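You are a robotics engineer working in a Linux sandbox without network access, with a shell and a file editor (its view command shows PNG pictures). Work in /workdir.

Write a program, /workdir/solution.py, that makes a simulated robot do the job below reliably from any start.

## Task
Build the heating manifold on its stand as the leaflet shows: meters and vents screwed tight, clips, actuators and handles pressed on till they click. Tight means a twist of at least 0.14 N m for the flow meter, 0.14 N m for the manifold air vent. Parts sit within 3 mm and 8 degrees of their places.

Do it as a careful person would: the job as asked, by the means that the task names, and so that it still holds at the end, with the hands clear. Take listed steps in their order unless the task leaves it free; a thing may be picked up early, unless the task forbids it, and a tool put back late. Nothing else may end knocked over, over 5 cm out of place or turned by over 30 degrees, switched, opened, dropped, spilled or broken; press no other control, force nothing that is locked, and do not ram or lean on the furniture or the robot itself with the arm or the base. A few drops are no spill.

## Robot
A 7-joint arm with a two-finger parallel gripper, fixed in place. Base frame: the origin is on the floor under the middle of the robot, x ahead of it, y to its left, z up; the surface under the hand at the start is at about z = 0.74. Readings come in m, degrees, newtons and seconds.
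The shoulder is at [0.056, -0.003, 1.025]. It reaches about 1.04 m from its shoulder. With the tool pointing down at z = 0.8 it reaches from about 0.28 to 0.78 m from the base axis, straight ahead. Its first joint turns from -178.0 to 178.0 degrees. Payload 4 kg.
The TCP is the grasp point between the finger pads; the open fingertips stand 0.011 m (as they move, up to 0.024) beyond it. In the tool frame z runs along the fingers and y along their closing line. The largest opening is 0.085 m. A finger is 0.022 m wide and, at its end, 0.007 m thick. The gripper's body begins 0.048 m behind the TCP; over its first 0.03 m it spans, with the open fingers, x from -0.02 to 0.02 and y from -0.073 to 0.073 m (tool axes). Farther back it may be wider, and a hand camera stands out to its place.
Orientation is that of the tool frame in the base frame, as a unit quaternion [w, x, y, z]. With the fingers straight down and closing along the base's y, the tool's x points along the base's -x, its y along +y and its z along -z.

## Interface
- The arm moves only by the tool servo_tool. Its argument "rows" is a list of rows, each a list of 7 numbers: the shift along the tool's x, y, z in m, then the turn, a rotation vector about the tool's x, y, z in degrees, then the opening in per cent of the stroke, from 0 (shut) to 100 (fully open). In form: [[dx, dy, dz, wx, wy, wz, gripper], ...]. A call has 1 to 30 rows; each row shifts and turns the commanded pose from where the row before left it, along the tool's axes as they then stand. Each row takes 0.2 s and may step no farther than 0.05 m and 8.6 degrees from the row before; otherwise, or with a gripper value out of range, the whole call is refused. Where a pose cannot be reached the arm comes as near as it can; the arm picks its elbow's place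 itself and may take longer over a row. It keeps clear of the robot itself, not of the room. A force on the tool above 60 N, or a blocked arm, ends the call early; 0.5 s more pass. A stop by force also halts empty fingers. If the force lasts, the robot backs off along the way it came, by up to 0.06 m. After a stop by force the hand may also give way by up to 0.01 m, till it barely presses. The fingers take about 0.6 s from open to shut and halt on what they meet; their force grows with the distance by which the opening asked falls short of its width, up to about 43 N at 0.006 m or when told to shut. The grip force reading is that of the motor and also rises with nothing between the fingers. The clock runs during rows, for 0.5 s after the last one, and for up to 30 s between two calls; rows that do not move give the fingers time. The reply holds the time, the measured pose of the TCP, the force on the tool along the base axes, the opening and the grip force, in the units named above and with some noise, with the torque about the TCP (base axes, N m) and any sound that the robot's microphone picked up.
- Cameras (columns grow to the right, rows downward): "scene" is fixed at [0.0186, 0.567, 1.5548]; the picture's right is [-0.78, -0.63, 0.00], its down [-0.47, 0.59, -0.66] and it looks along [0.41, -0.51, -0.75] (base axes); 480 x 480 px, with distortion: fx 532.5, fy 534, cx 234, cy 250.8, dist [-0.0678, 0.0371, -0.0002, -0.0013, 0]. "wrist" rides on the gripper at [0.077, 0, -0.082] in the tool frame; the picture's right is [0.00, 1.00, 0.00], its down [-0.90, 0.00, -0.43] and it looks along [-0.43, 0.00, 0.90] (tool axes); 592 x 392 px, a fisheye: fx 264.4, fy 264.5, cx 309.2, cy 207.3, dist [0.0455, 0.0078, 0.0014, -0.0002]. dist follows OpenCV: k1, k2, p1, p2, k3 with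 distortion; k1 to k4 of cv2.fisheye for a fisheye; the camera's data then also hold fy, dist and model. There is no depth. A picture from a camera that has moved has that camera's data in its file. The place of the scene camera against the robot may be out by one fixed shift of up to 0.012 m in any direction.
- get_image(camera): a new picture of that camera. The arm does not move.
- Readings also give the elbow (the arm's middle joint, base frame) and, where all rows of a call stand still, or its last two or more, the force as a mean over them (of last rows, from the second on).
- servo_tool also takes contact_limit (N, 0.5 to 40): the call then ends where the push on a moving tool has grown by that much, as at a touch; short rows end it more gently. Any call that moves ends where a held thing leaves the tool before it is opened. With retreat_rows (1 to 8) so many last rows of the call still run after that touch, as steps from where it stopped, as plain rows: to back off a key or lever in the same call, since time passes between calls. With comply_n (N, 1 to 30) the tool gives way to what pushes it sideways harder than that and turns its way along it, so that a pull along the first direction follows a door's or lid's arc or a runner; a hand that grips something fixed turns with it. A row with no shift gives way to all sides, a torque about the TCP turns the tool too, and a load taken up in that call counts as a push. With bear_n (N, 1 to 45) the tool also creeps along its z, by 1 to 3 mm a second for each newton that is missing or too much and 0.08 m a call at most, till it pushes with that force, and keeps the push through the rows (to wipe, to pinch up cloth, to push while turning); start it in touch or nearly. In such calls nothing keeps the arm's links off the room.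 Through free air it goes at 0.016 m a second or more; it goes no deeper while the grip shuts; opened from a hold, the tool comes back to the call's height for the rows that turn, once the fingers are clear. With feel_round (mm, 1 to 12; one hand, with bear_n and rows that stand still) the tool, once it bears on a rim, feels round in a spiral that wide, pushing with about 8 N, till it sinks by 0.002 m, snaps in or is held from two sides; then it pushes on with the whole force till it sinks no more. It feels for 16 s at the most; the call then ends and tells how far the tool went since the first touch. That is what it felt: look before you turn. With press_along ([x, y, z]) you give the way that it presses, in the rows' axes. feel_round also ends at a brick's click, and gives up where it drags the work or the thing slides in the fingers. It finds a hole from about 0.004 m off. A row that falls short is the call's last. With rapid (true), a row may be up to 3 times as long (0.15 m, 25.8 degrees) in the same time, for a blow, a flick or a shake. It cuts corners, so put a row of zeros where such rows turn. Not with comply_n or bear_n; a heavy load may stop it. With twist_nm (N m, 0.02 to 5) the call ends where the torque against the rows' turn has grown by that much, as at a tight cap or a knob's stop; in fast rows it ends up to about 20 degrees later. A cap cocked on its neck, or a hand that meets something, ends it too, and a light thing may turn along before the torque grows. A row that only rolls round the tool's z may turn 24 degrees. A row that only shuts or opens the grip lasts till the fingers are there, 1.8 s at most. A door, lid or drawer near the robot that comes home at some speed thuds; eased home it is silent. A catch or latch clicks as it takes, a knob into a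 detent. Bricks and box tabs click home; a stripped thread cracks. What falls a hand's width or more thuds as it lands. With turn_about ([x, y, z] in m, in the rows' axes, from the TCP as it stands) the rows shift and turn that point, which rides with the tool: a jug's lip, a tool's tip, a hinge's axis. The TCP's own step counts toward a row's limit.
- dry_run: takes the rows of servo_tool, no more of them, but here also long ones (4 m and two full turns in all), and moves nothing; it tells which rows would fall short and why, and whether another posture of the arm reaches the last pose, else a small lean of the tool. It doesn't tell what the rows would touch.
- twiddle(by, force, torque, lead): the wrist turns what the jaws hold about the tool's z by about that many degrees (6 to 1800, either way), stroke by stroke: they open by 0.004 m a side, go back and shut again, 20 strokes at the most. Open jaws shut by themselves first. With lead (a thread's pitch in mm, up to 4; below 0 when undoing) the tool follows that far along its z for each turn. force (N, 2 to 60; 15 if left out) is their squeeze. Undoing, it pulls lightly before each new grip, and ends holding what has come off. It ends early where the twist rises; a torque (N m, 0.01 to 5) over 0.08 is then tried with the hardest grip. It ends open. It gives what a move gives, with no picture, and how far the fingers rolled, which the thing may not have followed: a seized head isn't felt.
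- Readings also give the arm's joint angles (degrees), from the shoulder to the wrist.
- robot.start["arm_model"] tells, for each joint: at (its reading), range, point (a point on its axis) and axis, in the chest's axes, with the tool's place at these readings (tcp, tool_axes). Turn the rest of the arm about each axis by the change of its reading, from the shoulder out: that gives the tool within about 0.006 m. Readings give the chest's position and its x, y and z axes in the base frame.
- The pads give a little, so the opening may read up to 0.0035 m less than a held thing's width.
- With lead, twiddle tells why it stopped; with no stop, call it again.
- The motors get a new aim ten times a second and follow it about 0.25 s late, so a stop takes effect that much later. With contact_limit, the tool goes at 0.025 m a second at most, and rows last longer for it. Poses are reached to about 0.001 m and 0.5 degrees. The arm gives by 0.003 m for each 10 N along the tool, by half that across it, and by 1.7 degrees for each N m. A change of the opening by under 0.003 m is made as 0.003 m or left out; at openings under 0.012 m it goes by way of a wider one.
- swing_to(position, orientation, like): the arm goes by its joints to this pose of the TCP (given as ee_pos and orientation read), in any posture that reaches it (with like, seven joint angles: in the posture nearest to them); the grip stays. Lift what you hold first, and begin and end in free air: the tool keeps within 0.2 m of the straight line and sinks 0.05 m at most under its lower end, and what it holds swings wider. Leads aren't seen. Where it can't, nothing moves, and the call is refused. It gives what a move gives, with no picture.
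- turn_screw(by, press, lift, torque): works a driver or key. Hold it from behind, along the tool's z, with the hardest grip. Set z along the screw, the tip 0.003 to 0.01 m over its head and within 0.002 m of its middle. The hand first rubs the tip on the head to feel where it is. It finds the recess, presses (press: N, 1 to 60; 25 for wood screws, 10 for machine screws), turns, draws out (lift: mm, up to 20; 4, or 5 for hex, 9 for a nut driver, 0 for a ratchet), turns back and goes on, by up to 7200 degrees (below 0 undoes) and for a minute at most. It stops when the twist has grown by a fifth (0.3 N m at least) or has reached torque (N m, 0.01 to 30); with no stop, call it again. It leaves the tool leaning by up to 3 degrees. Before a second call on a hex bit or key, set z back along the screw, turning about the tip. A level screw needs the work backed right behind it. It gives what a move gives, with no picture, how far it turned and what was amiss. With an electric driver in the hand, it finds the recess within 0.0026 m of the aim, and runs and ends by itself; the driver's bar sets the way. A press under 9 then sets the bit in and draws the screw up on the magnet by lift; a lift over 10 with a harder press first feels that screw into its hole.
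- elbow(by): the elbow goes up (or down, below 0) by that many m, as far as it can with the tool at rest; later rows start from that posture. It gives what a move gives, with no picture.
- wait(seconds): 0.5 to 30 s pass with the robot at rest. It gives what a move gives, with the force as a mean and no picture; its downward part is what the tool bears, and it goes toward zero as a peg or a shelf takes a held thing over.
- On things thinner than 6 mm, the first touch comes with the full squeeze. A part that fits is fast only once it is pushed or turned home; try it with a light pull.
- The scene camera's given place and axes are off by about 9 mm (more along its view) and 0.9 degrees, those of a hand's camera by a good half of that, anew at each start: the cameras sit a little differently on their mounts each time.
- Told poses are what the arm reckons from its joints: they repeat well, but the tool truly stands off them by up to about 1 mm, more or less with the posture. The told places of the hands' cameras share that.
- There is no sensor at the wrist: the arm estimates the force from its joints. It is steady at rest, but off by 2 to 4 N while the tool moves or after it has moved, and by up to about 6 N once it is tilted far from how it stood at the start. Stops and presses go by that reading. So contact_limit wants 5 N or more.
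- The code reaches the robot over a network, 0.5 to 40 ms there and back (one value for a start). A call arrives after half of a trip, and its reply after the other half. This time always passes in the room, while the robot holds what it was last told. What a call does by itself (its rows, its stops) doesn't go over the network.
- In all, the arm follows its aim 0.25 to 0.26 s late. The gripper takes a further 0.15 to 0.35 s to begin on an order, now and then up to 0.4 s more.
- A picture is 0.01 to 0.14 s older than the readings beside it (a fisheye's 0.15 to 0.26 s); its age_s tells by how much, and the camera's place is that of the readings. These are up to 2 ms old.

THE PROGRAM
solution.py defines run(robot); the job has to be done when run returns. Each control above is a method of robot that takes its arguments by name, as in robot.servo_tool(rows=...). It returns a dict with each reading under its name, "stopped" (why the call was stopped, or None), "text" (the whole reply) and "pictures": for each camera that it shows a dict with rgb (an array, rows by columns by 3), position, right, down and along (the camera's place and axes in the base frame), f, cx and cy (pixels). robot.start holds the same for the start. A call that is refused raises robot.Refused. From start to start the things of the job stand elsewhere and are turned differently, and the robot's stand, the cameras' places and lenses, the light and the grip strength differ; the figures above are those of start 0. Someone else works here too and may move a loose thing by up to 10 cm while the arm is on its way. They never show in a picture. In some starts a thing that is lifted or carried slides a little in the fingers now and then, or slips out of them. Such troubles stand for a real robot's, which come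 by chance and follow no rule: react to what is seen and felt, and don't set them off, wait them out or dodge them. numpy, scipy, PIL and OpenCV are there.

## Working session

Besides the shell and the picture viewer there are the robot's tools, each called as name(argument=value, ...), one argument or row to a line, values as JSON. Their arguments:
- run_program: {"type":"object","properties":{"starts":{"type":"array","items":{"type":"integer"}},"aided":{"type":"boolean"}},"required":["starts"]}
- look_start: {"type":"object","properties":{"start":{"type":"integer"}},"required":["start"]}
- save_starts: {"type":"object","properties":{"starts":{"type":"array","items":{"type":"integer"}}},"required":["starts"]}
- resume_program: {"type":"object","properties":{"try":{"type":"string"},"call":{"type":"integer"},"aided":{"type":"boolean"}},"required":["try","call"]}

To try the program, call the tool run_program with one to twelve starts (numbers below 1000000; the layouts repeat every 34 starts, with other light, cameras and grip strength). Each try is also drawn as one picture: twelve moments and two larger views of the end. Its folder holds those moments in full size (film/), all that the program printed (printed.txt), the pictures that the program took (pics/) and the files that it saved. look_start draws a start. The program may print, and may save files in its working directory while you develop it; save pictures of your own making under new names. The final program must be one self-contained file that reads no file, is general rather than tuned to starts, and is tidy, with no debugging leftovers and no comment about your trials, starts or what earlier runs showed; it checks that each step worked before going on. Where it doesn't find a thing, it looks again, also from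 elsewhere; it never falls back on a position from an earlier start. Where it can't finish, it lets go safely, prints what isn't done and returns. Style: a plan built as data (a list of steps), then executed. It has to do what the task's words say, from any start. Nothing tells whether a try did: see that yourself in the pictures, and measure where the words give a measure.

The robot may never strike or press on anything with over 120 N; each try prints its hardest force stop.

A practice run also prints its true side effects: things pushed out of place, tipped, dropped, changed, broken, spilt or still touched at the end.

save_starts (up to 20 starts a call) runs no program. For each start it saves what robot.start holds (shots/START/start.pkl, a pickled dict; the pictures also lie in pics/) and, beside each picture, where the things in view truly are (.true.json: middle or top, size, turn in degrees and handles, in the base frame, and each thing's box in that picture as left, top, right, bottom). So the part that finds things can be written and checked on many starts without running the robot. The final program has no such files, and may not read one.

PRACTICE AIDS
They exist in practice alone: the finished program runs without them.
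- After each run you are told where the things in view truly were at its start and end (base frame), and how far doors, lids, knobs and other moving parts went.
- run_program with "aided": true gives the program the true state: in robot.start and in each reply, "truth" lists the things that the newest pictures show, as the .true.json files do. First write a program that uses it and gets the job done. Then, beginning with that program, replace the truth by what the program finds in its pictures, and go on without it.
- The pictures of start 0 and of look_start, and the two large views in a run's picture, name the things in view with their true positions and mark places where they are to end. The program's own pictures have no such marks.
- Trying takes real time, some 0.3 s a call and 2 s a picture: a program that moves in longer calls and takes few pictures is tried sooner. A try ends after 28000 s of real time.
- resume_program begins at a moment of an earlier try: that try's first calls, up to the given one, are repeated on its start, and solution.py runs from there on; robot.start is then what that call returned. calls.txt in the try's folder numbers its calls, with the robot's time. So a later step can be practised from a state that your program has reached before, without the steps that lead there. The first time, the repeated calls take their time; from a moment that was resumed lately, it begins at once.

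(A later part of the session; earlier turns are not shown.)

```bash
cd /workdir && cat src/h_hand.py
```

```text
# ---------------------------------------------------------------- picking up and setting down

HOVER = 0.05
TIGHT = 0.2


class Stuck(Setback):
    """A part stays where it is under a light pull."""


class Load:
    """What the fingers hold, with its pose H in the tool frame. Where its edges showed as it was gripped tells how it slides."""

    def __init__(self, thing, width, H, view, bodies):
        self.thing, self.width, shape = thing, width, thing.kind.shape
        others = [*bodies, *((fingers, view.tool) for fingers in finger_shapes(round(view.width / MM)))]
        if lean_of(view.tool) < 15:
            H = self.as_seen(H, view, lambda _: others)
        points, pixels, normals, change, _ = outline(shape, view.tool @ H, view, others, 1.5)
        offsets, scores = edge_profiles(view, pixels, normals, 0 * change, 2.5)
        plain = scores[:, 0] > 0.15
        self.points, self.normals = apply(inverse(view.tool @ H), points[plain]), normals[plain]
        self.H, self.bias, self.down = H, normals[plain] * offsets[plain, :1], -view.tool[2, :3]

    def as_seen(self, H, view, others):
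        """H, or where the picture plainly shows the thing to stand along the pads."""
        def tried(offset, play):
            T = view.tool @ at(offset) @ H
            return fit(self.thing.kind.shape, T, [view], (play, 0.35, 0, 0, 0, 0), others, (5, 3), view.tool[:3, :3])

        T, support = max((tried(offset, 0.35) for offset in (0, -3, 3, -6, 6)), key=lambda result: result[1])
        log('  grip', self.thing.kind.name, round(tried(0, 0)[1], 2), round(support, 2), round((inverse(view.tool) @ T - H)[0, 3] / MM, 1)) if support > tried(0, 0)[1] + 0.1 else 0  # DBG
        return shift((inverse(view.tool) @ T - H)[0, 3]) @ H if support > tried(0, 0)[1] + 0.2 else H

    def traced(self, view, H, play):
        """The pose near H in which the edges show again, and the share of them that do. play: how unsure H is."""
        pads, gone = Z * fingertip(self.width) * 0.7, np.zeros(3)
        stiffness = len(self.points) / 40 / (play * np.array([MM, MM, np.radians(2)])) ** 2
        for reach in (5, 3):
            points = apply(view.tool @ H, self.points)
            pixels = view.project(points)
            gain = np.stack([((view.project(points + e * 1e-4) - pixels) * self.normals).sum(1) / 1e-4 for e in view.tool[:3, :3].T], 1)
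            J = np.c_[gain[:, 0], gain[:, 2], np.cross(apply(H, self.points) - pads, gain)[:, 1]]
            profiles = edge_profiles(view, pixels + self.bias, self.normals, np.zeros((len(points), 3)), reach)
            x, support = agree(J, *profiles, stiffness, -gone, reach / 2)
            H, gone = nudged(H, np.array([x[0], 0, x[1], 0, x[2], 0]), pads), gone + x
        return H, float(support.mean())

    def follow(self, view):
        """Bring the pose up to date, if the picture plainly shows that the load has slid down or turned."""
        if len(self.points) < 20:
            return
        pads, down = Z * fingertip(self.width) * 0.7, -view.tool[2, :3]
        slides = [unit(way * (1, 0, 1)) * MM * length for way in (down, self.down) for length in (0, 2.5, 5, 7.5, 10)]
        before, best = self.H, self.traced(view, self.H, 0.1)[1] + 0.05
        still = best - 0.05  # DBG
        for slide, swing in itertools.product(np.unique(np.round(slides, 4), axis=0), (0, -8, 8, -16, 16)):
            H, support = self.traced(view, nudged(before, np.r_[slide, Y * np.radians(swing)], pads), 0.7)
            support -= 0.006 * (np.linalg.norm(slide) / MM + abs(swing))
            if support > best:
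                self.H, best = H, support
        self.down = down
        kind = self.thing.kind  # DBG
        log('  inhand', kind.name, len(self.points), round(still, 2), *([] if self.H is before else ['SLID', round(best, 2), np.round((apply(self.H @ inverse(before), pads) - pads) / MM, 1), np.round(Rotation.from_matrix((self.H @ inverse(before))[:3, :3]).as_rotvec(degrees=True)[1], 1)]))  # DBG
        keep('inhand', kind.name, before, self.H, self.width)  # DBG


class Hand:
    def __init__(self, arm, scene):
        self.arm, self.scene, self.load = arm, scene, None

    def reach_round(self, thing, grasp):
        """Bring the open fingers round a thing, after a last look at it."""
        arm, scene = self.arm, self.scene
        arm.travel(scene.terrain(), shift(z=HOVER) @ thing.T @ grasp.G, grasp.joints)
        arm.jaws(grasp.opening)
        now = scene.rejudged(thing, [scene.study(scene.view())])
        moved = np.linalg.norm(apply(now.T, grasp.G[:3, 3]) - apply(thing.T, grasp.G[:3, 3]))
        log('  hover', thing.kind.name, round(now.sure, 2), round(now.seen, 2), np.round((now.centre - thing.centre) / MM, 1), round(angle(now.T[:3, 0], thing.T[:3, 0]), 1))  # DBG
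        if now.sure < GONE / 2 and now.seen > 0.3 or now.sure > GONE and moved > 6 * MM:
            raise Setback(f"the {thing.kind.name} is not where it was")
        if now.sure > GONE:
            thing.T = now.T
        goal = thing.T @ grasp.G
        arm.settle(shift(z=0.03) @ goal)
        if arm.lower(0.03) and arm.tool[2, 3] > goal[2, 3] + 3 * MM:
            raise Setback("the fingers meet something")
        arm.hold()

    def pick(self, thing, grasp):
        arm = self.arm
        self.reach_round(thing, grasp)
        x, _, z = (inverse(arm.tool) @ thing.T @ grasp.G)[:3, 3]
        arm.jaws(0)
        arm.hold(2)
        if not -5 * MM < arm.width - grasp.width < 3 * MM:
            if arm.width < 3 * MM:
                self.scene.missed(thing)
            arm.jaws(grasp.opening)
            raise Setback(f"the fingers did not close well on the {thing.kind.name}")
        self.load = Load(thing, grasp.width, shift(x, 0, z) @ inverse(grasp.G), self.scene.view(), self.scene.bodies(thing))
        keep('grip', thing.kind.name, self.load.H, self.scene.mount)  # DBG
        arm.load = apply(self.load.H, thing.kind.shape.skin(10))
        self.scene.forget(thing)
        if arm.move(shift(z=0.015) @ arm.aim, 0.005, contact_limit=20) and not self.slipped():
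            self.let_go(thing.T)
            raise Stuck(f"the {thing.kind.name} is stuck")
        self.check_load()
        arm.rise(0.04)
        self.check_load()

    def slipped(self):
        return self.arm.width < self.load.width - 7 * MM

    def check_load(self):
        if self.slipped():
            raise Setback(f"the {self.load.thing.kind.name} has slipped out")

    def look_at_load(self):
        """See how the load sits between the fingers now. Returns the view."""
        view = self.scene.view()
        self.check_load()
        self.load.follow(view)
        self.arm.load = apply(self.load.H, self.load.thing.kind.shape.skin(10))
        return view

    def carry(self, T, joints, height):
        """Take the load to a height over a pose. Returns a view from there."""
        self.arm.travel(self.scene.terrain(), shift(z=height + 0.01) @ T @ inverse(self.load.H), joints)
        return self.look_at_load()

    def lower_to(self, T, height, beyond):
        """Lower the load from a height over a pose till it bears, or that far beyond. Returns how far over the pose it stays."""
        goal = T @ inverse(self.load.H)
        width = self.load.width
        if np.isinf(self.scene.terrain().strain((shift(z=3 * MM) @ goal)[None], width, width + PLAY)[0][0]):
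            raise Setback("the hand has no room there, as it now holds the part")
        self.arm.settle(shift(z=height) @ goal)
        touched = self.arm.lower(height + beyond)
        self.arm.hold(3)
        self.check_load()
        log('  set', self.load.thing.kind.name, touched, np.round((self.arm.tool - goal)[:3, 3] / MM, 1), self.arm.force, self.arm.heard)  # DBG
        return self.arm.tool[2, 3] - goal[2, 3]

    def let_go(self, T):
        """Leave the load in a pose, and lift the hand off it."""
        thing = self.load.thing
        self.arm.jaws(self.load.width + PLAY * 1.4)
        self.arm.hold(2)
        thing.T, self.load, self.arm.load = T, None, NO_LOAD
        self.scene.things.append(thing)
        self.arm.rise(0.06, 0.012)

    def put_down(self, T, joints):
        self.carry(T, joints, 0.025)
        if self.lower_to(T, 0.02, 0.012) > 8 * MM:
            raise Setback("something is in the way on the bench")
        self.let_go(T)

    def shift_thing(self, thing, move):
        self.pick(thing, move.grasp)
        self.put_down(move.T, move.joints)

    def push(self, thing, tool, joints, way):
        """Slide a thing along with the shut fingertips."""
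        arm = self.arm
        arm.jaws(0)
        self.scene.mishaps.append(tool)
        arm.travel(self.scene.terrain(), shift(z=HOVER) @ tool, joints)
        arm.settle(shift(z=0.025) @ tool)
        if not arm.lower(0.025) or arm.tool[2, 3] < tool[2, 3] + 2 * MM:
            arm.move(pose(way + unit(way) * 5 * MM + Z * MM) @ arm.aim, 0.004, contact_limit=12)
            thing.T = pose((arm.tool - tool)[:3, 3] * (1, 1, 0) - unit(way) * 5 * MM) @ thing.T
            arm.move(pose(-unit(way) * 3 * MM) @ arm.aim)
        arm.rise(0.06, 0.01)

    def feel_in(self):
        """Let the load feel round for its hole. Returns how far it sank."""
        arm, before = self.arm, self.arm.tool[2, 3]
        arm.hold(10, bear_n=8, feel_round=3, press_along=(-arm.tool[2, :3]).tolist())
        arm.aim = arm.tool
        arm.hold(2)
        return before - arm.tool[2, 3]

    def press(self, thing):
        """Press a part down with the shut fingertips, harder and harder, till it clicks."""
        arm, rolls = self.arm, (90, 270) if thing.kind in HANDLES.values() else (0, 90, 180, 270)
        top = apply(thing.T, Z * (1 - thing.kind.shape.cast(Z, -Z[None])[0][0])) + Z * fingertip(0)
        tools = np.array([pose(top) @ turn(Z, heading(thing.T[:3, 0]) + roll) @ DOWN for roll in rolls])
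        cost, joints = self.scene.terrain(thing).strain(shift(z=3 * MM) @ tools, 0, 0)
        k = (cost + np.abs(joints - arm.joints).sum(1) / 400).argmin()
        if np.isinf(cost[k]):
            raise Setback(f"no room to press the {thing.kind.name}")
        arm.jaws(0)
        arm.travel(self.scene.terrain(), shift(z=0.025) @ tools[k], joints[k])
        arm.settle(shift(z=0.015) @ tools[k])
        arm.lower(0.018, 6)
        for force in range(15, 46, 6):
            if "snap" not in arm.heard:
                arm.hold(8, bear_n=force)
        log('  press', thing.kind.name, np.round((arm.tool - tools[k])[:3, 3] / MM, 1), arm.force, arm.heard)  # DBG
        arm.rise(0.06)
        if "snap" not in arm.heard:
            raise Setback(f"the {thing.kind.name} does not click")

    def screw(self, thing):
        """Turn a part in from above till the twist tells that it is tight."""
        arm, terrain = self.arm, self.scene.terrain(thing)
        ways = grasps(thing, terrain, lean=0)
        tight = [np.isinf(terrain.strain(np.array([thing.T @ at(z=-5) @ way.G @ turn(Z, roll) for roll in (-45, -20, 20, 45)]),
                                         way.width, way.width + 0.01)[0]).sum() for way in ways]
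        if not ways:
            raise Setback(f"no room to turn the {thing.kind.name}")
        self.reach_round(thing, ways[np.argmin(tight)])
        z = arm.tool[2, 3]  # DBG
        for _ in range(4):
            stopped = arm.order(arm.robot.twiddle, by=1080, force=15, torque=TIGHT, lead=1.5)["stopped"]
            if stopped:
                break
        log('  screw', thing.kind.name, min(tight), stopped, round((arm.tool[2, 3] - z) / MM, 1), arm.heard)  # DBG
        arm.aim, arm.opening = arm.tool, arm.width
        arm.rise(0.06, 0.012)
        if "torque asked" not in (stopped or ""):
            raise Setback(f"the {thing.kind.name} does not get tight")

    def lay_down(self):
        """Leave the load on a free spot of the bench, in whichever rest the present grip allows."""
        scene, load = self.scene, self.load
        self.look_at_load()
        held = [Grasp(inverse(load.H), load.width, 0, joints=self.arm.joints)]
        moves_by_drop = (move_aside(load.thing, at(z=drop) @ scene.stand.T, scene.terrain(), held) for drop in (0, 3, 7, 15))
        move = next(filter(None, moves_by_drop), None)
        if move is None:
            raise Setback(f"no place to lay the {load.thing.kind.name} down")
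        self.put_down(move.T, move.joints)

    def back_off(self):
        self.arm.aim = self.arm.tool
        if self.arm.tool[2, 3] < self.scene.terrain().under(self.arm.tool[:3, 3], 44) + 0.07:
            self.arm.rise(0.05, 0.01)

    def stand_clear(self):
        self.scene.look_at(self.scene.stand.centre, 0.4)

    def recover(self, seats):
        """After a setback: rise clear, lay down what the fingers still hold, or look for it, also on the seats."""
        arm, scene = self.arm, self.scene
        for _ in range(3):
            if not (self.load and self.slipped()):
                scene.mishaps += [arm.bound_for, arm.tool]
            self.back_off()
            if self.load and not self.slipped():
                with contextlib.suppress(Setback):
                    self.lay_down()
            if not self.load:
                return
            if self.slipped():
                break
        else:
            arm.lower(arm.tool[2, 3] - BENCH)
            if not self.slipped():
                return self.let_go(arm.tool @ self.load.H)
            self.back_off()
        kind, self.load, arm.load = self.load.thing.kind, None, NO_LOAD
        scene.search_for(kind, np.r_[arm.tool[:2, 3], BENCH], seats)
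```

```bash
cd /workdir && cat src/i_job.py; cat dev/mk.sh dev/proxy.py dev/off.py
```

```text
# ---------------------------------------------------------------- the job

@dataclass(eq=False)
class Step:
    """One part to mount: on what and where, from how high it is lowered and how high it may then stand (mm), how it is fixed."""
    kind: Kind
    on: Kind
    place: np.ndarray
    lead_in: float
    proud: float
    fix: object = None


PLAN = [
    [Step(BARS[c], STAND, at(0, BAR_Y[c], BAR_Z[c]), 45, 4) for c in BARS],
    [Step(CLIP, bar, at(x, 0, -11) @ turn(Z, 90), 38, 5, Hand.press) for bar in BARS.values() for x in (-SADDLE_X, SADDLE_X)],
    [Step(HANDLES[c], BARS[c], at(STEM_X, 0, 23), 18, 6, Hand.press) for c in BARS],
    [Step(METER, BARS["red"], at(x, 0, 16), 22, 8, Hand.screw) for x in PORTS_X],
    [Step(RING, BARS["red"], at(x, 0, 40), 48, 4) for x in PORTS_X],
    [Step(VENT, bar, at(VENT_X, 0, 16), 22, 8, Hand.screw) for bar in BARS.values()],
    [Step(ACTUATOR, BARS["blue"], at(x, 0, 19), 18, 5, Hand.press) for x in PORTS_X],
]
STEPS = [step for stage in PLAN for step in stage]
TRIES = 6


class Job:
    def __init__(self, robot):
        self.arm = Arm(robot)
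        self.scene = Scene(self.arm)
        self.hand = Hand(self.arm, self.scene)
        self.done = {}

    def base(self, step):
        return next((thing for thing in self.scene.all(step.on) if not thing.loose), None)

    def seat(self, step):
        base = self.base(step)
        return (base.T if base else self.seat(next(other for other in STEPS if other.kind is step.on))) @ step.place

    def free_seats(self):
        return [Thing(step.kind, self.seat(step)) for step in STEPS if step not in self.done and self.base(step)]

    def loose(self, *kinds):
        return [thing for thing in self.scene.things if thing.loose and thing.kind in kinds]

    def terrain_when_built(self, thing):
        return Terrain(self.scene.bodies(thing) + [(step.kind.shape, self.seat(step)) for step in STEPS], self.scene.mishaps)

    def put_aside(self, thing):
        """Take a part to a free spot. Returns whether that could be done."""
        scene = self.scene
        for looked in (False, True):
            thing.T, terrain = levelled(thing.kind, thing.T), scene.terrain(thing)
            move = thing in scene.things and move_aside(thing, scene.stand.T, self.terrain_when_built(thing), terrain=terrain)
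            if not move or np.abs(move.T - thing.T)[:3, 3].max() < 0.03:
                return False
            if not looked:
                scene.examine(thing.centre, thing)
        log('ASIDE', thing.kind.name, np.round(thing.centre / MM), np.round(move.T[:3, 3] / MM))  # DBG
        self.hand.shift_thing(thing, move)
        return True

    def clear_room(self):
        """Move the parts that the manifold would shut in."""
        for thing in self.loose(*SMALL_PARTS):
            if np.linalg.norm(thing.centre - self.scene.stand.centre) < 0.3:
                thing.T = levelled(thing.kind, thing.T)
                now, later = (min([g.cost for g in grasps(thing, terrain, thing.T, most=2)], default=np.inf)
                              for terrain in (self.scene.terrain(thing), self.terrain_when_built(thing)))
                log('  room', thing.kind.name, np.round((inverse(self.scene.stand.T) @ thing.T)[:3, 3] / MM), round(now, 1), round(later, 1))  # DBG
                if later > now + 2.5:
                    self.put_aside(thing)

    def next_move(self, step, thing):
        """The next move of a part toward its seat, and whether it ends there."""
        thing.T, seat, terrain = levelled(thing.kind, thing.T), self.seat(step), self.scene.terrain(thing)
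        move = move_to_seat(thing, seat, terrain)
        if move or step.on is STAND:
            return move, True
        return move_toward_seat(thing, seat, self.scene.stand.T, terrain), False

    def push_aside(self, thing):
        """Push a part to where it lies more handily. Returns whether that could be done."""
        scene, thing.tries = self.scene, 0
        push = thing.kind in SMALL_PARTS and way_to_push(thing, scene.stand.T, scene.terrain(thing), scene.terrain())
        if push:
            log('PUSH', thing.kind.name, np.round(thing.centre / MM), np.round(push[2] / MM), int(lean_of(push[0])))  # DBG
            self.hand.push(thing, *push)
        return bool(push)

    def make_room(self, thing):
        """Move a thing that can't be taken as it lies, or one next to it. Returns whether that could be done."""
        near = [other for other in self.loose(*SMALL_PARTS) if np.linalg.norm(other.centre - thing.centre) < 0.1]
        near.sort(key=lambda other: np.linalg.norm(other.centre - thing.centre))
        return any(map(self.put_aside, near)) or any(map(self.push_aside, near))

    def choose(self, step):
        """A part for the step that can be picked up, after a close look at it."""
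        scene, seat = self.scene, self.seat(step)
        for _ in range(6):
            if not self.loose(step.kind):
                scene.search_for(step.kind, np.r_[seat[:2, 3], BENCH], self.free_seats())
            parts = sorted(self.loose(step.kind), key=lambda thing: np.linalg.norm(thing.centre - seat[:3, 3]))
            if not parts:
                scene.enough[step.kind] = 0.65 * scene.enough.get(step.kind, SURE)
                raise Setback(f"no {step.kind.name} is found")
            thing = next((thing for thing in parts if self.next_move(step, thing)[0]), parts[0])
            scene.examine(thing.centre, thing, thing.kind.shape.radius)
            if thing not in scene.things or thing.tries >= 2 and self.push_aside(thing):
                continue
            if self.next_move(step, thing)[0]:
                thing.tries += 1
                return thing
            if not self.make_room(thing):
                break
        raise Setback(f"no {step.kind.name} can be picked up")

    def set_on(self, step, thing):
        """Fetch a part and leave it on its seat."""
        scene, hand = self.scene, self.hand
        others = Terrain([other.body for other in scene.things if other.loose and other is not thing])
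        if others.gap(self.seat(step)[None], step.kind.shape.skin(6), 2)[0] < MM:
            raise Setback(f"the place of the {step.kind.name} is not free")
        for _ in range(4):
            move, last = self.next_move(step, thing)
            if move is None:
                break
            log('MOVE', thing.kind.name, last, 'cost %.1f' % move.cost, 'lean', int(lean_of(thing.T @ move.grasp.G)), int(lean_of(move.T @ move.grasp.G)), 'w', move.grasp.width, np.round(thing.centre / MM), np.round(move.T[:3, 3] / MM))  # DBG
            if last:
                hand.pick(thing, move.grasp)
                return self.fit_on(step, move)
            hand.shift_thing(thing, move)
        raise Setback(f"the {step.kind.name} can't be brought to its place")

    def fit_on(self, step, move):
        """Lower the part in the hand onto its seat, aiming anew if it does not go on."""
        hand, spin, height = self.hand, inverse(self.seat(step)) @ move.T, step.lead_in * MM
        for again in range(3):
            view = hand.carry(self.seat(step) @ spin, move.joints, height)
            seat, self.arm.heard = self.scene.refitted(self.base(step), view, hand.load) @ step.place @ spin, ""
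            over = hand.lower_to(seat, height, 0.008)
            if over > step.proud * MM and again and step.on is not STAND:
                over -= hand.feel_in()
                log('  felt', round(over / MM, 1))  # DBG
            if -6 * MM < over < step.proud * MM:
                return hand.let_go(shift(z=max(over, 0)) @ seat)
            self.arm.rise(height - over + 0.01, 0.01)
        raise Setback(f"the {step.kind.name} does not go on")

    def mount(self, step):
        """Set a part on and fix it. Till it is fixed it counts as loose, so that a new try takes it off again."""
        if self.base(step) is None:
            raise Setback(f"the {step.on.name} is not in place")
        thing = self.choose(step)
        try:
            self.set_on(step, thing)
        except Stuck:
            if np.linalg.norm(thing.centre - apply(self.seat(step), step.kind.shape.centre)) > step.proud * MM:
                raise
            self.arm.heard = "snap"         # it has taken hold on its seat already
        if step.fix:
            step.fix(self.hand, thing)
        thing.T, thing.loose = shift(z=(self.seat(step) - thing.T)[2, 3]) @ thing.T, False
        self.done[step] = thing
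        self.scene.view()  # DBG
        log('DONE', step.kind.name, STEPS.index(step), 'resume', self.arm.robot.n - 1)  # DBG
        keep('scene', [(x.kind.name, x.kind.shape.radius, x.T, x.loose) for x in self.scene.things], self.scene.mount, {STEPS.index(s): self.scene.things.index(self.done[s]) for s in self.done}, self.arm.robot.n - 1)  # DBG

    def attempt(self, action, *arguments):
        try:
            action(*arguments)
        except (Setback, ValueError, IndexError) as setback:
            print("Setback:", setback)
            log('SETBACK', setback, '' if isinstance(setback, Setback) else 'BUG ' + __import__('traceback').format_exc())  # DBG
            with contextlib.suppress(Setback):
                self.hand.recover(self.free_seats())

    def build(self):
        if not resumed(self):  # DBG
            self.scene.survey()
            self.attempt(self.clear_room)
        for stage in PLAN:
            for step, _ in itertools.product(stage * 2, range(TRIES)):
                if step not in self.done:
                    self.attempt(self.mount, step)
            if any(step not in self.done for step in stage):
                return
            if stage is PLAN[0] and not RESUME[1] > 1:
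                self.scene.measure_manifold()
                if self.scene.missing():
                    self.scene.search_bench()
                self.attempt(self.clear_room)


def run(robot):
    robot = Proxy(robot)  # DBG
    job = Job(robot)
    try:
        job.build()
        job.hand.stand_clear()
    except Setback as setback:
        print("Given up:", setback)
    left = [step.kind.name for step in STEPS if step not in job.done]
    print("Not done: " + ", ".join(left) if left else "The manifold is built.")
#!/bin/bash
# mk.sh [devfile] | mk.sh RUNPREFIX NDONE
cd /workdir
if [ -n "$2" ]; then cat src/[a-z]_*.py dev/proxy.py > solution.py; echo "RESUME=('$1',$2)" >> solution.py
else cat src/[a-z]_*.py dev/proxy.py ${1:+dev/$1.py} > solution.py; fi
(cd tmp; python3 -c "import sys; sys.path.insert(0,'..'); import solution")

import pickle
STD=('time_s','ee_pos','orientation','contact_force','moment','gripper_width','gripper_force','joint angles','elbow','chest position','chest axes','mean force',"joints allow a turn about the tool's z of",'stops so far','truth')
LOG=open('log.txt','w')
import time
T0=time.time()
def log(*a): print(*a,*(['wall %d cpu %d'%(time.time()-T0,time.process_time())] if str(a[0]) in('DONE','LEAF','CALIB') else []),file=LOG,flush=True)
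KEEP=open('keep.pkl','wb'); NPIC=[0]
def keep(*a): pickle.dump((NPIC[0]-1,)+a,KEEP); KEEP.flush()
class Proxy:
    def __init__(s,robot): s.r=robot; s.start=robot.start; s.Refused=robot.Refused; s.n=0; s.last=robot.start; s.D=[]; s.f=open('pics.pkl','wb')
    def __getattr__(s,name):
        def call(**kw):
            import sys
            f=sys._getframe(1); names=[]
            while f and len(names)<5:
                if f.f_code.co_name not in ('rows','call','<lambda>','<genexpr>'): names.append(f.f_code.co_name)
                f=f.f_back
            who='<'.join(n for n in names[:3])
            try: r=getattr(s.r,name)(**kw)
            except s.Refused as e: log('REFUSED',name,who,e,s.last['joint angles'],s.last['ee_pos'],{k:np.round(v,3).tolist() for k,v in kw.items() if k!='rows'}); raise
            s.n+=1
            if name=='get_image':
                pickle.dump(dict(tag=who,pic=r['pictures'][kw['camera']],p=np.array(s.last['ee_pos']),w=s.last['gripper_width'],n=s.n,truth=r.get('truth')),s.f); s.f.flush(); s.D.append(0); NPIC[0]+=1
                log(s.n,'PIC',len(s.D)-1,who); return r
            s.last=r
            ex=[l for l in r['text'].split('\n') if l.split(':')[0] not in STD]
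            if name!='wait' or ex: log(s.n,name[:5],who,r['time_s'],np.round(np.array(r['ee_pos'])*1000,1),'F',r['contact_force'],*(['q',np.int32(np.round(r['joint angles'])).tolist()] if name=='swing_to' else []),'w',r['gripper_width'],r['gripper_force'],*['%s=%s'%x for x in kw.items() if x[0] in('bear_n','feel_round','by')],*[e.replace('the force on the tool changed by as much as was asked','TOUCH').split('; the commanded pose now')[0][:330] for e in ex])
            return r
        return call

RESUME=('',-1)
def resumed(job):
    if not RESUME[0]: return False
    import glob
    f=open(sorted(glob.glob('/workdir/runs/'+RESUME[0]+'*'))[0]+'/keep.pkl','rb')
    while True:
        rec=pickle.load(f)
        if rec[1]=='scene' and len(rec[4])==RESUME[1]: break
    kinds=[STAND,LEAFLET_ROOM,*BARS.values(),*FITTINGS,*SMALL_PARTS]; sc=job.scene; sc.unknown=[]; sc.mount=rec[3]
    sc.things=[Thing(min([k for k in kinds if k.name==n],key=lambda k:abs(k.shape.radius-r)),T,loose=l) for n,r,T,l in rec[2]]; sc.stand=sc.things[0]
    job.done={STEPS[i]:sc.things[j] for i,j in rec[4].items()}; job.arm.robot.n=rec[5]
    return True
import sys; sys.path.insert(0,'/workdir')
from dev.lib import *
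from dev.sh import load
import dev.lib as L
def log(*a): print(*a)
L.log=log
def rundir(p): return sorted(glob.glob('/workdir/runs/'+p+'*'))[0]
def offline(p,n=None):
    r=rundir(p); D=load(r)[:n]; m,F=pickle.load(open(r+'/found.pkl','rb'))
    sc=Scene(None); sc.mount=m; sc.stand=Thing(STAND,F[0][2],loose=False); sc.things=[sc.stand,Thing(LEAFLET_ROOM,sc.stand.T@at(10,180),loose=False)]
    return sc,[View(d['pic'],d['p'],d['w'],m) for d in D],F
def kept(p):
    K=[]; f=open(rundir(p)+'/keep.pkl','rb')
    while True:
        try: K.append(pickle.load(f))
        except Exception: return K
KINDS=[STAND,LEAFLET_ROOM,*BARS.values(),*FITTINGS,*SMALL_PARTS]
def kind_of(name,radius=None): return min([k for k in KINDS if k.name==name],key=lambda k:abs(k.shape.radius-(radius or 0)))
def job_at(rec):
    job=Job.__new__(Job); job.scene=sc=Scene(None); sc.unknown=[]; sc.mount=rec[3]
    sc.things=[Thing(kind_of(n,r),T,loose=l) for n,r,T,l in rec[2]]; sc.stand=sc.things[0]; return job
if __name__=='__main__':
    sc,V,F=offline(sys.argv[1],21); sc.find_stand=lambda:V; sc.sweep=lambda:[]; sc.look_at=lambda *a:[]
    ts=sc.take_stock; sc.take_stock=lambda s,g,r: ts(s,g,1)
    t=time.time(); sc.survey(); print(time.time()-t)
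    t=time.time(); te=sc.terrain(); print('terrain',time.time()-t)
    for m in (2,4,8,14,24,44,60): t=time.time(); te.under(np.zeros((1,3)),m); print(m,round(time.time()-t,3),end=' ')
```

```bash
cd /workdir && for f in seat t5 t6 kin ed sv t3 ex lib; do echo "=== $f"; cat dev/$f.py; done; cat dev/lq.sh; cat dev/e41.py
```

```text
=== seat
from dev.off import *
import collections
res=collections.defaultdict(list)
for run in sys.argv[1:]:
    D=load(rundir(run)); K=[k for k in kept(run) if k[1]=='scene']
    for a,b in zip(K,K[1:]+[None]):
        if len(a[4])<2: continue
        job=job_at(a); sc=job.scene; job.done={STEPS[i]:sc.things[j] for i,j in a[4].items()}
        if b: sc.mount=b[3]
        cur=[i for i in range(19) if i not in a[4]]
        curkind=STEPS[cur[0]].kind if cur else None
        idx=[i for i in range(a[0]+1,(b[0] if b else len(D))) if 'look_at' in D[i]['tag']][:30]
        V=[View(D[i]['pic'],D[i]['p'],D[i]['w'],sc.mount) for i in idx]
        V=[v for v in V if np.linalg.norm(v.eye-sc.stand.centre)<0.36 and v.shows(v.project(sc.stand.centre[None]))[0]]
        if len(V)<2: continue
        S=[sc.study(v) for v in V[:8]]
        for i,st in enumerate(STEPS[2:],2):
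            if st.kind is curkind and i not in a[4]: continue
            if st.kind is METER and any(STEPS[j].kind is RING for j in a[4]): continue
            th=job.done.get(st); T=th.T if th else job.seat(st)
            bodies=sc.bodies(th)
            near=clearest([s.expecting(bodies) for s in S],st.kind.shape,apply(T,st.kind.shape.centre),5)
            if len(near)<2: continue
            views=[s.view for s in near]
            T2,sup=fit(st.kind.shape,T,views,(1,1,2,1,1,3),hiding(bodies),(3,))
            (c,),(seen,)=evidence(st.kind.shape,T2[None],near); e=edge_evidence(st.kind.shape,T2[None],near)[0]
            if seen<1: continue
            res[st.kind.name,bool(th)].append((c/(seen+.25),e/(seen+.25),sup,seen,judged(st.kind,T2,near).sure))
for k in sorted(res):
    r=np.array(res[k]); print(k,len(r))
    for j,n in enumerate(('col','edge','sup','seen','sure')): print('    ',n,np.round(np.percentile(r[:,j],[0,10,50,90,100]),2))
=== t5
from dev.off import *
K=[k for k in kept('032_start8') if k[1]=='scene']
job=job_at(K[0]); sc=job.scene; S=sc.stand.T
sc.things=[t for t in sc.things if t.kind not in BARS.values()]
for t in sc.things:
    c=apply(inverse(S),t.centre)/MM
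    if abs(c[0])<300 and c[1]>-100: print(t.kind.name,np.round(c),np.round((inverse(S)@t.T)[:3,2],2))
for t in sc.things:
    c=apply(inverse(S),t.centre)/MM
    if t.kind in (RING,METER) and abs(c[0])<150 and c[1]>0:
        t.T=levelled(t.kind,t.T); te=sc.terrain(t)
        G,width,cost,att=grasp_table(t.kind); tools=t.T@G; ok=(lean_of(tools)<MOST_LEAN)&(np.abs(tools[:,2,1])<0.55)
        print(t.kind.name,ok.sum(),len(grasps(t,te,t.T)))
        for w in set(width):
            k=np.nonzero(ok&(width==w))[0]
            if not len(k): continue
            f,b=hand_points(round(w/MM),round(w/MM+7.2))
            gf=te.gap(tools[k],f,2); gb=te.gap(tools[k],b,2); r=np.isfinite(plumb_postures(tools[k],0.06)[1])
            print('  w',w,len(k),'fingers',(gf>1.2*MM).sum(),'body',(gb>3*MM).sum(),'reach',r.sum(),'f&b',((gf>1.2*MM)&(gb>3*MM)).sum(),'all',((gf>1.2*MM)&(gb>3*MM)&r).sum())
            if t.kind is RING:
                for i in np.nonzero(gf>1.2*MM)[0]:
                    Ts=inverse(S)@tools[k[i]]
                    print(np.round(Ts[:3,0],2),np.round(Ts[:3,2],2),np.round(apply(Ts,Z*fingertip(w))/MM),round(gf[i]/MM,1),round(gb[i]/MM,1),r[i])
        p=way_to_push(t,S,te,sc.terrain()); print('  push',p and (np.round(S[:3,:3].T@p[2]/MM),lean_of(p[0])))
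=== t6
from dev.off import *
K=[k for k in kept('032_start6') if k[1]=='scene']
job=job_at(K[-1]); sc=job.scene; S=sc.stand.T
sc.things=[t for t in sc.things if not(t.kind is CLIP and t.loose)]
te=sc.terrain()
for kind in (CLIP,HANDLES['red'],ACTUATOR,RING,METER,VENT):
  for ri,rest in enumerate(kind.rests):
    th=Thing(kind,kind.resting(rest,(0.525,0.38,BENCH),30))
    print(kind.name,ri,[len(grasps(th,te,r)) for r in kind.rests],[bool(move_to_bench(th,grasps(th,te,r),r,S,te)) for r in kind.rests])
=== kin
"""kinematic dry run of the whole job on random layouts: kin.py seed0 seed1"""
from dev.off import *
import dev.lib as L, collections
STAT=collections.defaultdict(list); NOTE=[]
L.log=lambda *a: NOTE.append(' '.join(map(str,a))) if a[0] in('SETBACK','ASIDE','PUSH') else STAT['moves'].append(1) if a[0]=='MOVE' else None
L.print=lambda *a:None; L.resumed=lambda j:False
class FakeArm(Arm):
    def __init__(s):
        s.heard='';s.load=NO_LOAD; s.joints=np.array([0,12,0,85,0,83,0.]); s.tool=s.aim=s.bound_for=tool_and_forearm(s.joints[None])[0][0]; s.width=s.opening=0; s.force=0; s.robot=type('R',(),dict(n=0,twiddle=None))
    def hold(s,n=2,**o):
        if 'bear_n' in o: s.heard='snap'
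    def order(s,c,**k): return dict(stopped='torque asked')
    def jaws(s,o): s.opening=s.width=o
    def move(s,goal,step=0,**o):
        if o.get('contact_limit')==7 and len(s.load): goal=shift(z=max(0,BENCH-apply(goal,s.load)[:,2].min()))@goal
        q=nearest_posture(goal,s.joints)
        if q is None: NOTE.append('unreachable move'); return
        s.joints=q; s.tool=s.aim=goal
    def swing(s,goal,q,splits=2):
        STAT['deg'].append(abs(q-s.joints).max())
        if len(s.load): STAT['high'].append(goal[2,3]-BENCH)
        s.joints=q; s.tool=s.aim=goal
def pick(s,thing,grasp):
    s.reach_round(thing,grasp); s.arm.width=grasp.width; s.load=type('Ld',(),dict(thing=thing,width=grasp.width,H=inverse(grasp.G),follow=lambda s,v:None))()
    s.arm.load=apply(s.load.H,thing.kind.shape.skin(10)); s.scene.forget(thing); s.arm.rise(0.055)
lt=Hand.lower_to
Hand.pick=pick; Hand.lower_to=lambda s,T,h,b: lt(s,T,h,0)
Scene.view=lambda s:type('V',(),dict(tool=s.arm.tool,eye=(s.arm.tool@CAMERA)[:3,3])); Scene.study=lambda s,v:None; Scene.rejudged=lambda s,t,st:t; Scene.take_stock=lambda *a:None; Scene.survey=lambda s:None
Scene.refitted=lambda s,b,v,l:b.T; Scene.measure_manifold=lambda s:None; Scene.search_bench=lambda s:None
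def sf(s,kind,place,seats): raise Setback('lost')
Scene.search_for=sf
STANDS=[v[0] if v[0][:3,1]@(v[0][:3,3]-SHOULDER)>0 else v[0]@turn(Z,180) for v in pickle.load(open('/workdir/tmp/stands.pkl','rb')).values()]
FIX=[(HOLDERS[0],(-260,71)),(HOLDERS[1],(-374,-59)),(CRADLE,(190,-190)),(CRADLE,(-190,-190))]
def layout(seed,gap=4):
    rng=np.random.default_rng(seed); S=STANDS[seed%len(STANDS)]
    job=Job.__new__(Job); job.arm=FakeArm(); job.scene=sc=Scene(job.arm); job.hand=Hand(job.arm,sc); job.done={}; sc.unknown=[]
    sc.stand=Thing(STAND,S,loose=False); sc.things=[sc.stand,Thing(LEAFLET_ROOM,S@at(10,205),loose=False)]+[Thing(k,S@at(*p)) for k,p in FIX]
    sc.things+=[Thing(BARS['red'],S@at(-190,-190,46.5)),Thing(BARS['blue'],S@at(190,-190,46.5))]
    if np.linalg.norm((sc.things[-1].centre-SHOULDER)[:2])<0.3: sc.things[-1].T=S@at(250,0,40)@turn(Z,90)
    for k in SMALL_PARTS:
        for _ in range(k.count):
            te=sc.terrain()
            while True:
                p=apply(S,(rng.uniform(-.53,.53),rng.uniform(-.26,.15),0)); r=np.linalg.norm((p-SHOULDER)[:2])
                T=k.resting(k.rests[0] if k in(RING,METER,VENT) else LYING,p,rng.uniform(0,360))
                if 0.3<r<0.9 and te.under(apply(T,k.shape.skin(4)),gap).max()<BENCH+1e-4: break
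            sc.things.append(Thing(k,T))
    return job
if __name__=='__main__':
    for seed in range(int(sys.argv[1]),int(sys.argv[2])):
        job=layout(seed); STAT.clear(); NOTE.clear(); t=time.time()
        try: job.build()
        except Setback as e: NOTE.append('GAVE UP '+str(e))
        c=collections.Counter(n.split('[')[0] for n in NOTE)
        print(seed,'done',len(job.done),'moves',len(STAT['moves']),'deg',int(sum(STAT['deg'])),'high',np.round(np.percentile(STAT['high'],[50,90,100]),2),'%ds'%(time.time()-t),dict(c),flush=True)
=== ed
def sub(path, old, new):
    path='/workdir/src/'+path.replace('.py','')+'.py' if '/' not in path else path
    s=open(path).read(); assert s.count(old)==1,(path,old,s.count(old)); open(path,'w').write(s.replace(old,new))
def between(path,a,b,new):
    path='/workdir/src/'+path.replace('.py','')+'.py' if '/' not in path else path
    s=open(path).read(); assert s.count(a)==1,(a,s.count(a)); i=s.index(a); j=s.index(b,i+1) if b else len(s); open(path,'w').write(s[:i]+new+s[j:])
=== sv
from dev.off import *
import os
def survey_of(run):
    """offline scene + studies of the first sweep (cached stand/mount)"""
    f=open(rundir(run)+'/pics.pkl','rb'); D=[]
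    while True:
        try: d=pickle.load(f)
        except Exception: break
        if len(D)>=21 or len(D)>11 and 'sweep' not in d['tag']: break
        D.append(d)
    V=[View(d['pic'],d['p'],d['w'],CAMERA) for d in D]; sc=Scene(None); it=iter(V)
    sc.look_at=lambda *a,**k:[v for v in [next(it,None)] if v]
    c='/workdir/tmp/sv_%s.pkl'%run
    if os.path.exists(c):
        sc.mount,T,LT=pickle.load(open(c,'rb')); sc.stand=Thing(STAND,T,loose=False); sc.things=[sc.stand,Thing(LEAFLET_ROOM,LT,loose=False)]
        for v in V: v.set_mount(sc.mount)
        S=[sc.study(v) for v in V]
    else:
        S=[]; ts=sc.take_stock; sc.take_stock=lambda s,g,r:S.extend(s); sc.survey(); sc.take_stock=ts
        pickle.dump((sc.mount,sc.stand.T,sc.things[1].T),open(c,'wb'))
    truth={}
    for d in D:
        for x in d.get('truth') or []: truth[x['name'],tuple(np.round(x['centre'],2))]=x
    return sc,S,list(truth.values())
RUNS=['031_start%d'%k for k in (0,1,2,4,5,6,7,8,9,10,11,21)]+['030_start23']
=== t3
from dev.sv import *
L.log=lambda *a:None
L.FLOORPEN=float(sys.argv[1])
NM={'lock ring':'lock ring','actuator':'actuator','air vent':'air vent','blue handle':'blue butt','red handle':'red butt'}
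for run in RUNS:
    sc,S,truth=survey_of(run); out=[]; F=[]; of=find
    def fnd(*a):
        r=of(*a); F.extend(r); return r
    L.find=fnd; sc.find_missing(S,sc.bench_grid()); L.find=of
    for x in truth:
        k=[k for k in [*BARS.values(),*SMALL_PARTS] if NM.get(k.name,k.name) in x['name']]
        if not k: continue
        m=[f for f in F if f.kind is k[0] and np.linalg.norm(f.centre-x['centre'])<0.008]
        s=max([f.sure for f in m],default=-1)
        if s<0.7: out.append('%s %.2f (%d,%d)'%(k[0].name,s,*apply(inverse(sc.stand.T),x['centre'])[:2]/MM))
    for f in F:
        if f.kind.grips and f.sure>0.25 and not any(NM.get(f.kind.name,f.kind.name) in x['name'] and np.linalg.norm(f.centre-x['centre'])<0.008 for x in truth):
            out.append('?%s %.2f (%d,%d)'%(f.kind.name,f.sure,*apply(inverse(sc.stand.T),f.centre)[:2]/MM))
    print(run[4:],len(truth),'; '.join(out),flush=True)
=== ex
from dev.off import *
# all 'wanted' examinations of aided runs: (run, thing as refitted, studies, bodies, truth)
NM={'blue handle':'blue butt','red handle':'red butt'}
def exams(run,names=None):
    K=kept(run); D=load(rundir(run)); scenes=[r for r in K if r[1]=='scene']
    for r in K:
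        if r[1]=='recheck' and r[6] and (not names or r[2] in names):
            rec=([s for s in scenes if s[0]<r[0]] or scenes[:1])[-1]; sc=job_at(rec).scene; sc.mount=r[7]
            th=Thing(kind_of(r[2]),r[3],r[4]); 
            if rec[0]>r[0] and th.kind.name=='return bar': sc.things=[t for t in sc.things if t.kind is not th.kind]
            sc.things=[t for t in sc.things if not(t.kind is th.kind and t.loose and np.linalg.norm(t.centre-th.centre)<0.03)]
            ds=[d for d in D[r[0]-1:r[0]+1] if 'look_at<' in d['tag']]
            tr=[x for x in ds[-1]['truth'] or [] if NM.get(r[2],r[2]) in x['name']] if ds else []
            tr=min(tr,key=lambda x:np.linalg.norm(x['centre']-th.centre),default=None)
            if tr and np.linalg.norm(tr['centre']-th.centre)<0.03: yield r[0],sc,th,[sc.study(View(d['pic'],d['p'],d['w'],r[7])) for d in ds],tr
def overlay(view,things,z=3,half=60):
    u,v=np.int32(view.project(things[0].centre[None])[0]); im=cv2.copyMakeBorder(view.rgb,200,200,200,200,0)[v+200-half:v+200+half,u+200-half:u+200+half]
    im=cv2.resize(im,None,fx=z,fy=z,interpolation=cv2.INTER_CUBIC)
    for t,c in zip(things,((255,0,255),(0,255,0),(0,255,255))):
        for p in outline(*t.body,view)[1]: cv2.circle(im,tuple(np.int32((p-(u-half,v-half)+0.5)*z).tolist()),1,c,-1)
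    return im
if __name__=='__main__':
    ims=[]
    for run in sys.argv[1:]:
        last=None
        for n,sc,th,S,tr in exams(run):
            if last is not None and np.linalg.norm(last-th.centre)<0.01: continue
            last=th.centre; b=sc.bodies(); S=[s.expecting(b) for s in S]
            a=either_way(th.kind,th.T,S,b); g=Terrain([t.body for t in sc.things if t.kind in (STAND,*FITTINGS)])
            f=either_way(th.kind,search(th.kind,th.centre*(1,1,0)+Z*BENCH,S,g),S,b)
            ea,ef=(np.linalg.norm(x.centre-tr['centre'])/MM for x in (a,f))
            if th.sure>0.1 and (max(ea,ef)>2.2 or angle(a.T[:3,2],f.T[:3,2])>8 or a.sure<0.55):
                print(run,n,th.kind.name,'old %.2f err %.1f | new %.2f err %.1f'%(a.sure,ea,f.sure,ef),int(angle(a.T[:3,2],f.T[:3,2])),*(['flip %.2f'%refined(th.kind,f.T@turn(Z,180),S,b).sure] if th.kind in BARS.values() else []),flush=True)
                if th.kind is CLIP: ims+=[overlay(s.view,[a,f]) for s in S]
    if ims: sheet(ims[:8],4)
=== lib
import sys,pickle,glob,time,json; sys.path.insert(0,'/workdir')
def log(*a): print(*a)
RESUME=("",-1)
def keep(*a): pass
for f in sorted(glob.glob('/workdir/src/*.py')): exec(compile(open(f).read(),f,'exec'))
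from dev.tools import sheet
np.set_printoptions(precision=2,suppress=True,linewidth=170)
#!/bin/bash
# short log: lq.sh [runprefix] [extra grep -v args]
R=$(ls -d /workdir/runs/${1}* | head -1); shift
grep -v -e " swing " -e " servo " -e " wait " -e "PIC" -e "recheck [^*]*$" -e "^  room " -e " twidd " "$@" $R/log.txt | cut -c1-170

def run(robot):
    robot = Proxy(robot)
    job = Job(robot)
    job.scene.survey()
    keep('scene', [(x.kind.name, x.kind.shape.radius, x.T, x.loose) for x in job.scene.things], job.scene.mount, {}, robot.n)
    keep('sure', [(x.kind.name, x.sure) for x in job.scene.things])
    print([k.name for k in job.scene.missing()])
```

```bash
cd /workdir && dev/lq.sh 036_start30 | head -30; cat dev/sh.py; ./py dev/sh.py 036_start30 0.7 0 1 2 3 4
```

```text
STAND [0.46, 0.34]
CALIB 0.05 [-1.6  3.2 -4.7] [813.3 518.8 740. ] -136.12 wall 51 cpu 4
LEAF [(0.0, array([426.,  28.])), (0.0, array([286., 248.])), (0.0, array([ 88., 190.])), (0.0, array([443.,  40.])), (0.0, array([434.,  46.])), (0.0, array([ 319., -195
  FIND return bar 1 []
  FIND flow bar 1 [(0.76, 374, -98, 781)]
  FIND holder 1 [(0.11, 574, -85, 748), (0.07, 900, 417, 748)]
  FIND cradle 2 [(0.5, 903, 437, 759), (0.49, 987, 676, 759), (0.07, 1135, 635, 759)]
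  FIND holder 1 [(0.63, 596, -64, 748), (0.04, 1216, 620, 748)]
  FIND actuator 3 [(0.25, 1391, 656, 760), (0.21, 1255, 535, 760), (0.09, 631, 269, 765), (0.08, 1328, 610, 760)]
  FIND air vent 2 [(0.15, 1308, 636, 754), (0.1, 1249, 617, 756), (0.08, 1289, 554, 754)]
  FIND flow meter 3 [(0.55, 544, -11, 751), (0.3, 1304, 631, 754), (0.27, 1307, 554, 751), (0.23, 1337, 656, 754)]
  FIND blue handle 1 [(0.0, 303, 312, 751), (0.0, 322, 310, 750)]
  FIND red handle 1 [(0.0, 852, 102, 755), (0.0, 1360, 608, 752)]
  FIND lock ring 3 [(0.0, 867, 107, 752), (0.0, 1365, 611, 750), (0.0, 811, 377, 755), (0.0, 741, 239, 752)]
  FIND saddle clip 4 [(0.11, 1291, 548, 756), (0.01, 833, 123, 748), (0.01, 407, 66, 763), (0.01, 874, 46, 758), (0.0, 388, 49, 758)]
  FIND return bar 1 []
  FIND holder 1 [(0.11, 1242, 609, 748), (0.03, 1060, 763, 748)]
  FIND actuator 3 [(0.25, 1391, 656, 760), (0.21, 1255, 535, 760), (0.1, 638, 261, 765), (0.08, 1328, 610, 760)]
  FIND air vent 2 [(0.15, 1308, 636, 754), (0.1, 1249, 617, 756), (0.08, 1289, 554, 754)]
  FIND flow meter 3 [(0.58, 545, -12, 751), (0.3, 1304, 631, 754), (0.27, 1307, 554, 751), (0.23, 1337, 656, 754)]
  FIND blue handle 1 [(0.0, 304, 311, 751), (0.0, 231, 245, 748)]
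  FIND red handle 1 [(0.0, 1360, 608, 752), (0.0, 903, 147, 749)]
  FIND lock ring 3 [(0.0, 1365, 611, 750), (0.0, 859, 102, 752), (0.0, 811, 377, 755), (0.0, 818, 216, 749)]
  FIND saddle clip 4 [(0.11, 1291, 548, 756), (0.01, 474, 148, 755), (0.01, 492, 162, 765), (0.0, 388, 48, 758), (0.0, 878, 46, 755)]
  FIND return bar 1 []
  FIND holder 1 [(0.11, 1242, 609, 748), (0.03, 1060, 763, 748)]
  FIND actuator 3 [(0.25, 1391, 656, 760), (0.21, 1255, 535, 760), (0.08, 1328, 610, 760), (0.05, 640, 287, 765)]
  FIND air vent 2 [(0.15, 1308, 636, 754), (0.1, 1249, 617, 756), (0.08, 1289, 554, 754)]
  FIND flow meter 3 [(0.43, 545, -13, 751), (0.3, 1304, 631, 754), (0.27, 1307, 554, 751), (0.23, 1337, 656, 754)]
  FIND blue handle 1 [(0.0, 304, 311, 751), (0.0, 231, 245, 748)]
import pickle,sys,glob
sys.path.insert(0,'/workdir')
from dev.tools import sheet
def load(run):
    D=[]; f=open(run+'/pics.pkl','rb')
    while True:
        try: D.append(pickle.load(f))
        except Exception: return D
if __name__=='__main__':
    a=sys.argv[1:]; run=sorted(glob.glob('/workdir/runs/*'))[-1]
    if a and '_' in a[0]: run=sorted(glob.glob('/workdir/runs/'+a.pop(0)+'*'))[0]
    full=a and a[0]=='f' and a.pop(0)
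    D=load(run); k=[int(x) for x in a] or range(len(D))
    sheet([D[i]['pic']['rgb'] if full else D[i]['pic']['rgb'][60:380,130:490] for i in k],3 if full else 4,labels=['%d %s'%(i,D[i]['tag'][5:]) for i in k],scale=0.9 if full else 1)Traceback (most recent call last):
  File "/workdir/dev/sh.py", line 13, in <module>
    D=load(run); k=[int(x) for x in a] or range(len(D))
                    ~~~^^^
ValueError: invalid literal for int() with base 10: '0.7'
```

View /workdir/tmp/m.png

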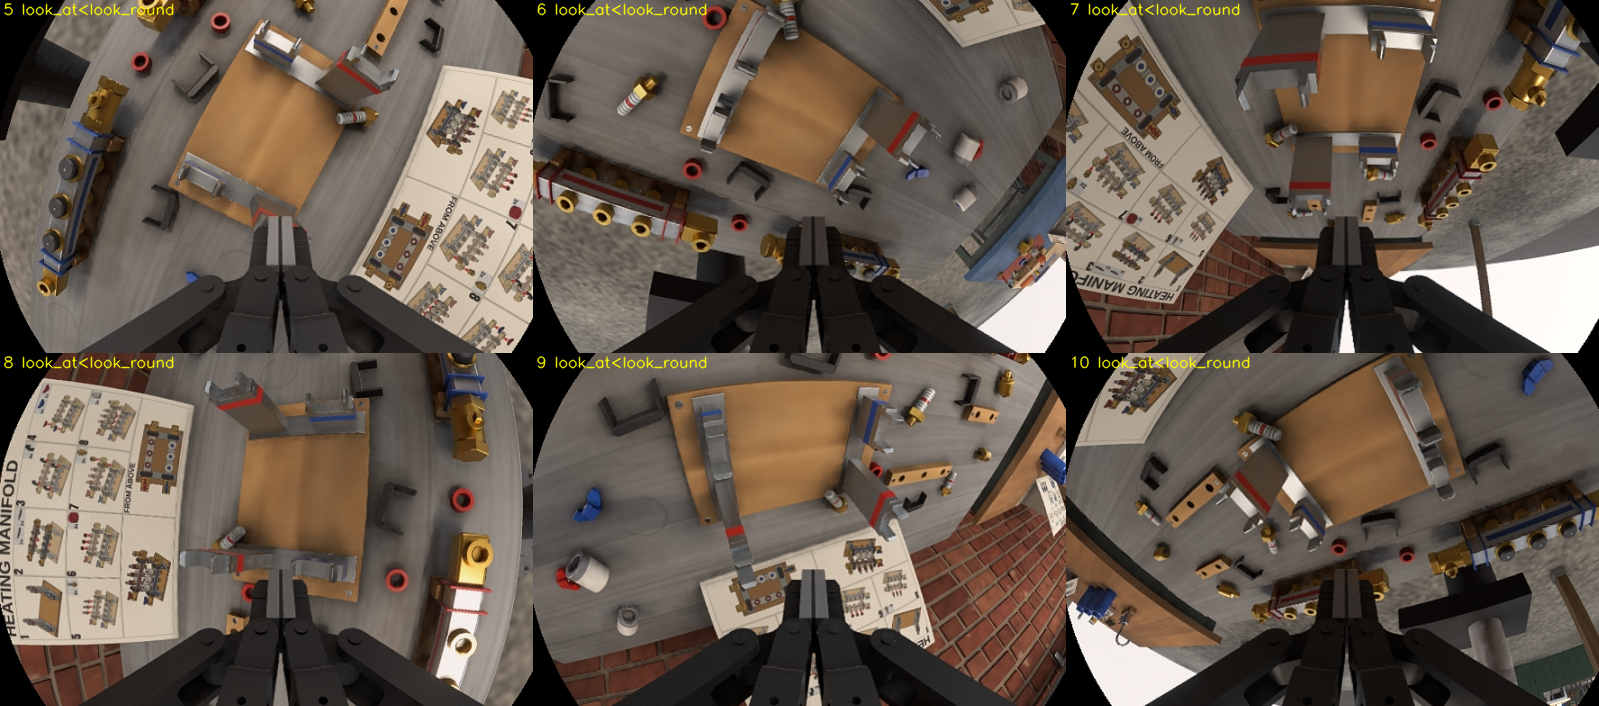

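```bash
cd /workdir && ./py dev/sh.py 036_start30 f 0 1 2 3 4 5
```

```text
(no output)
```

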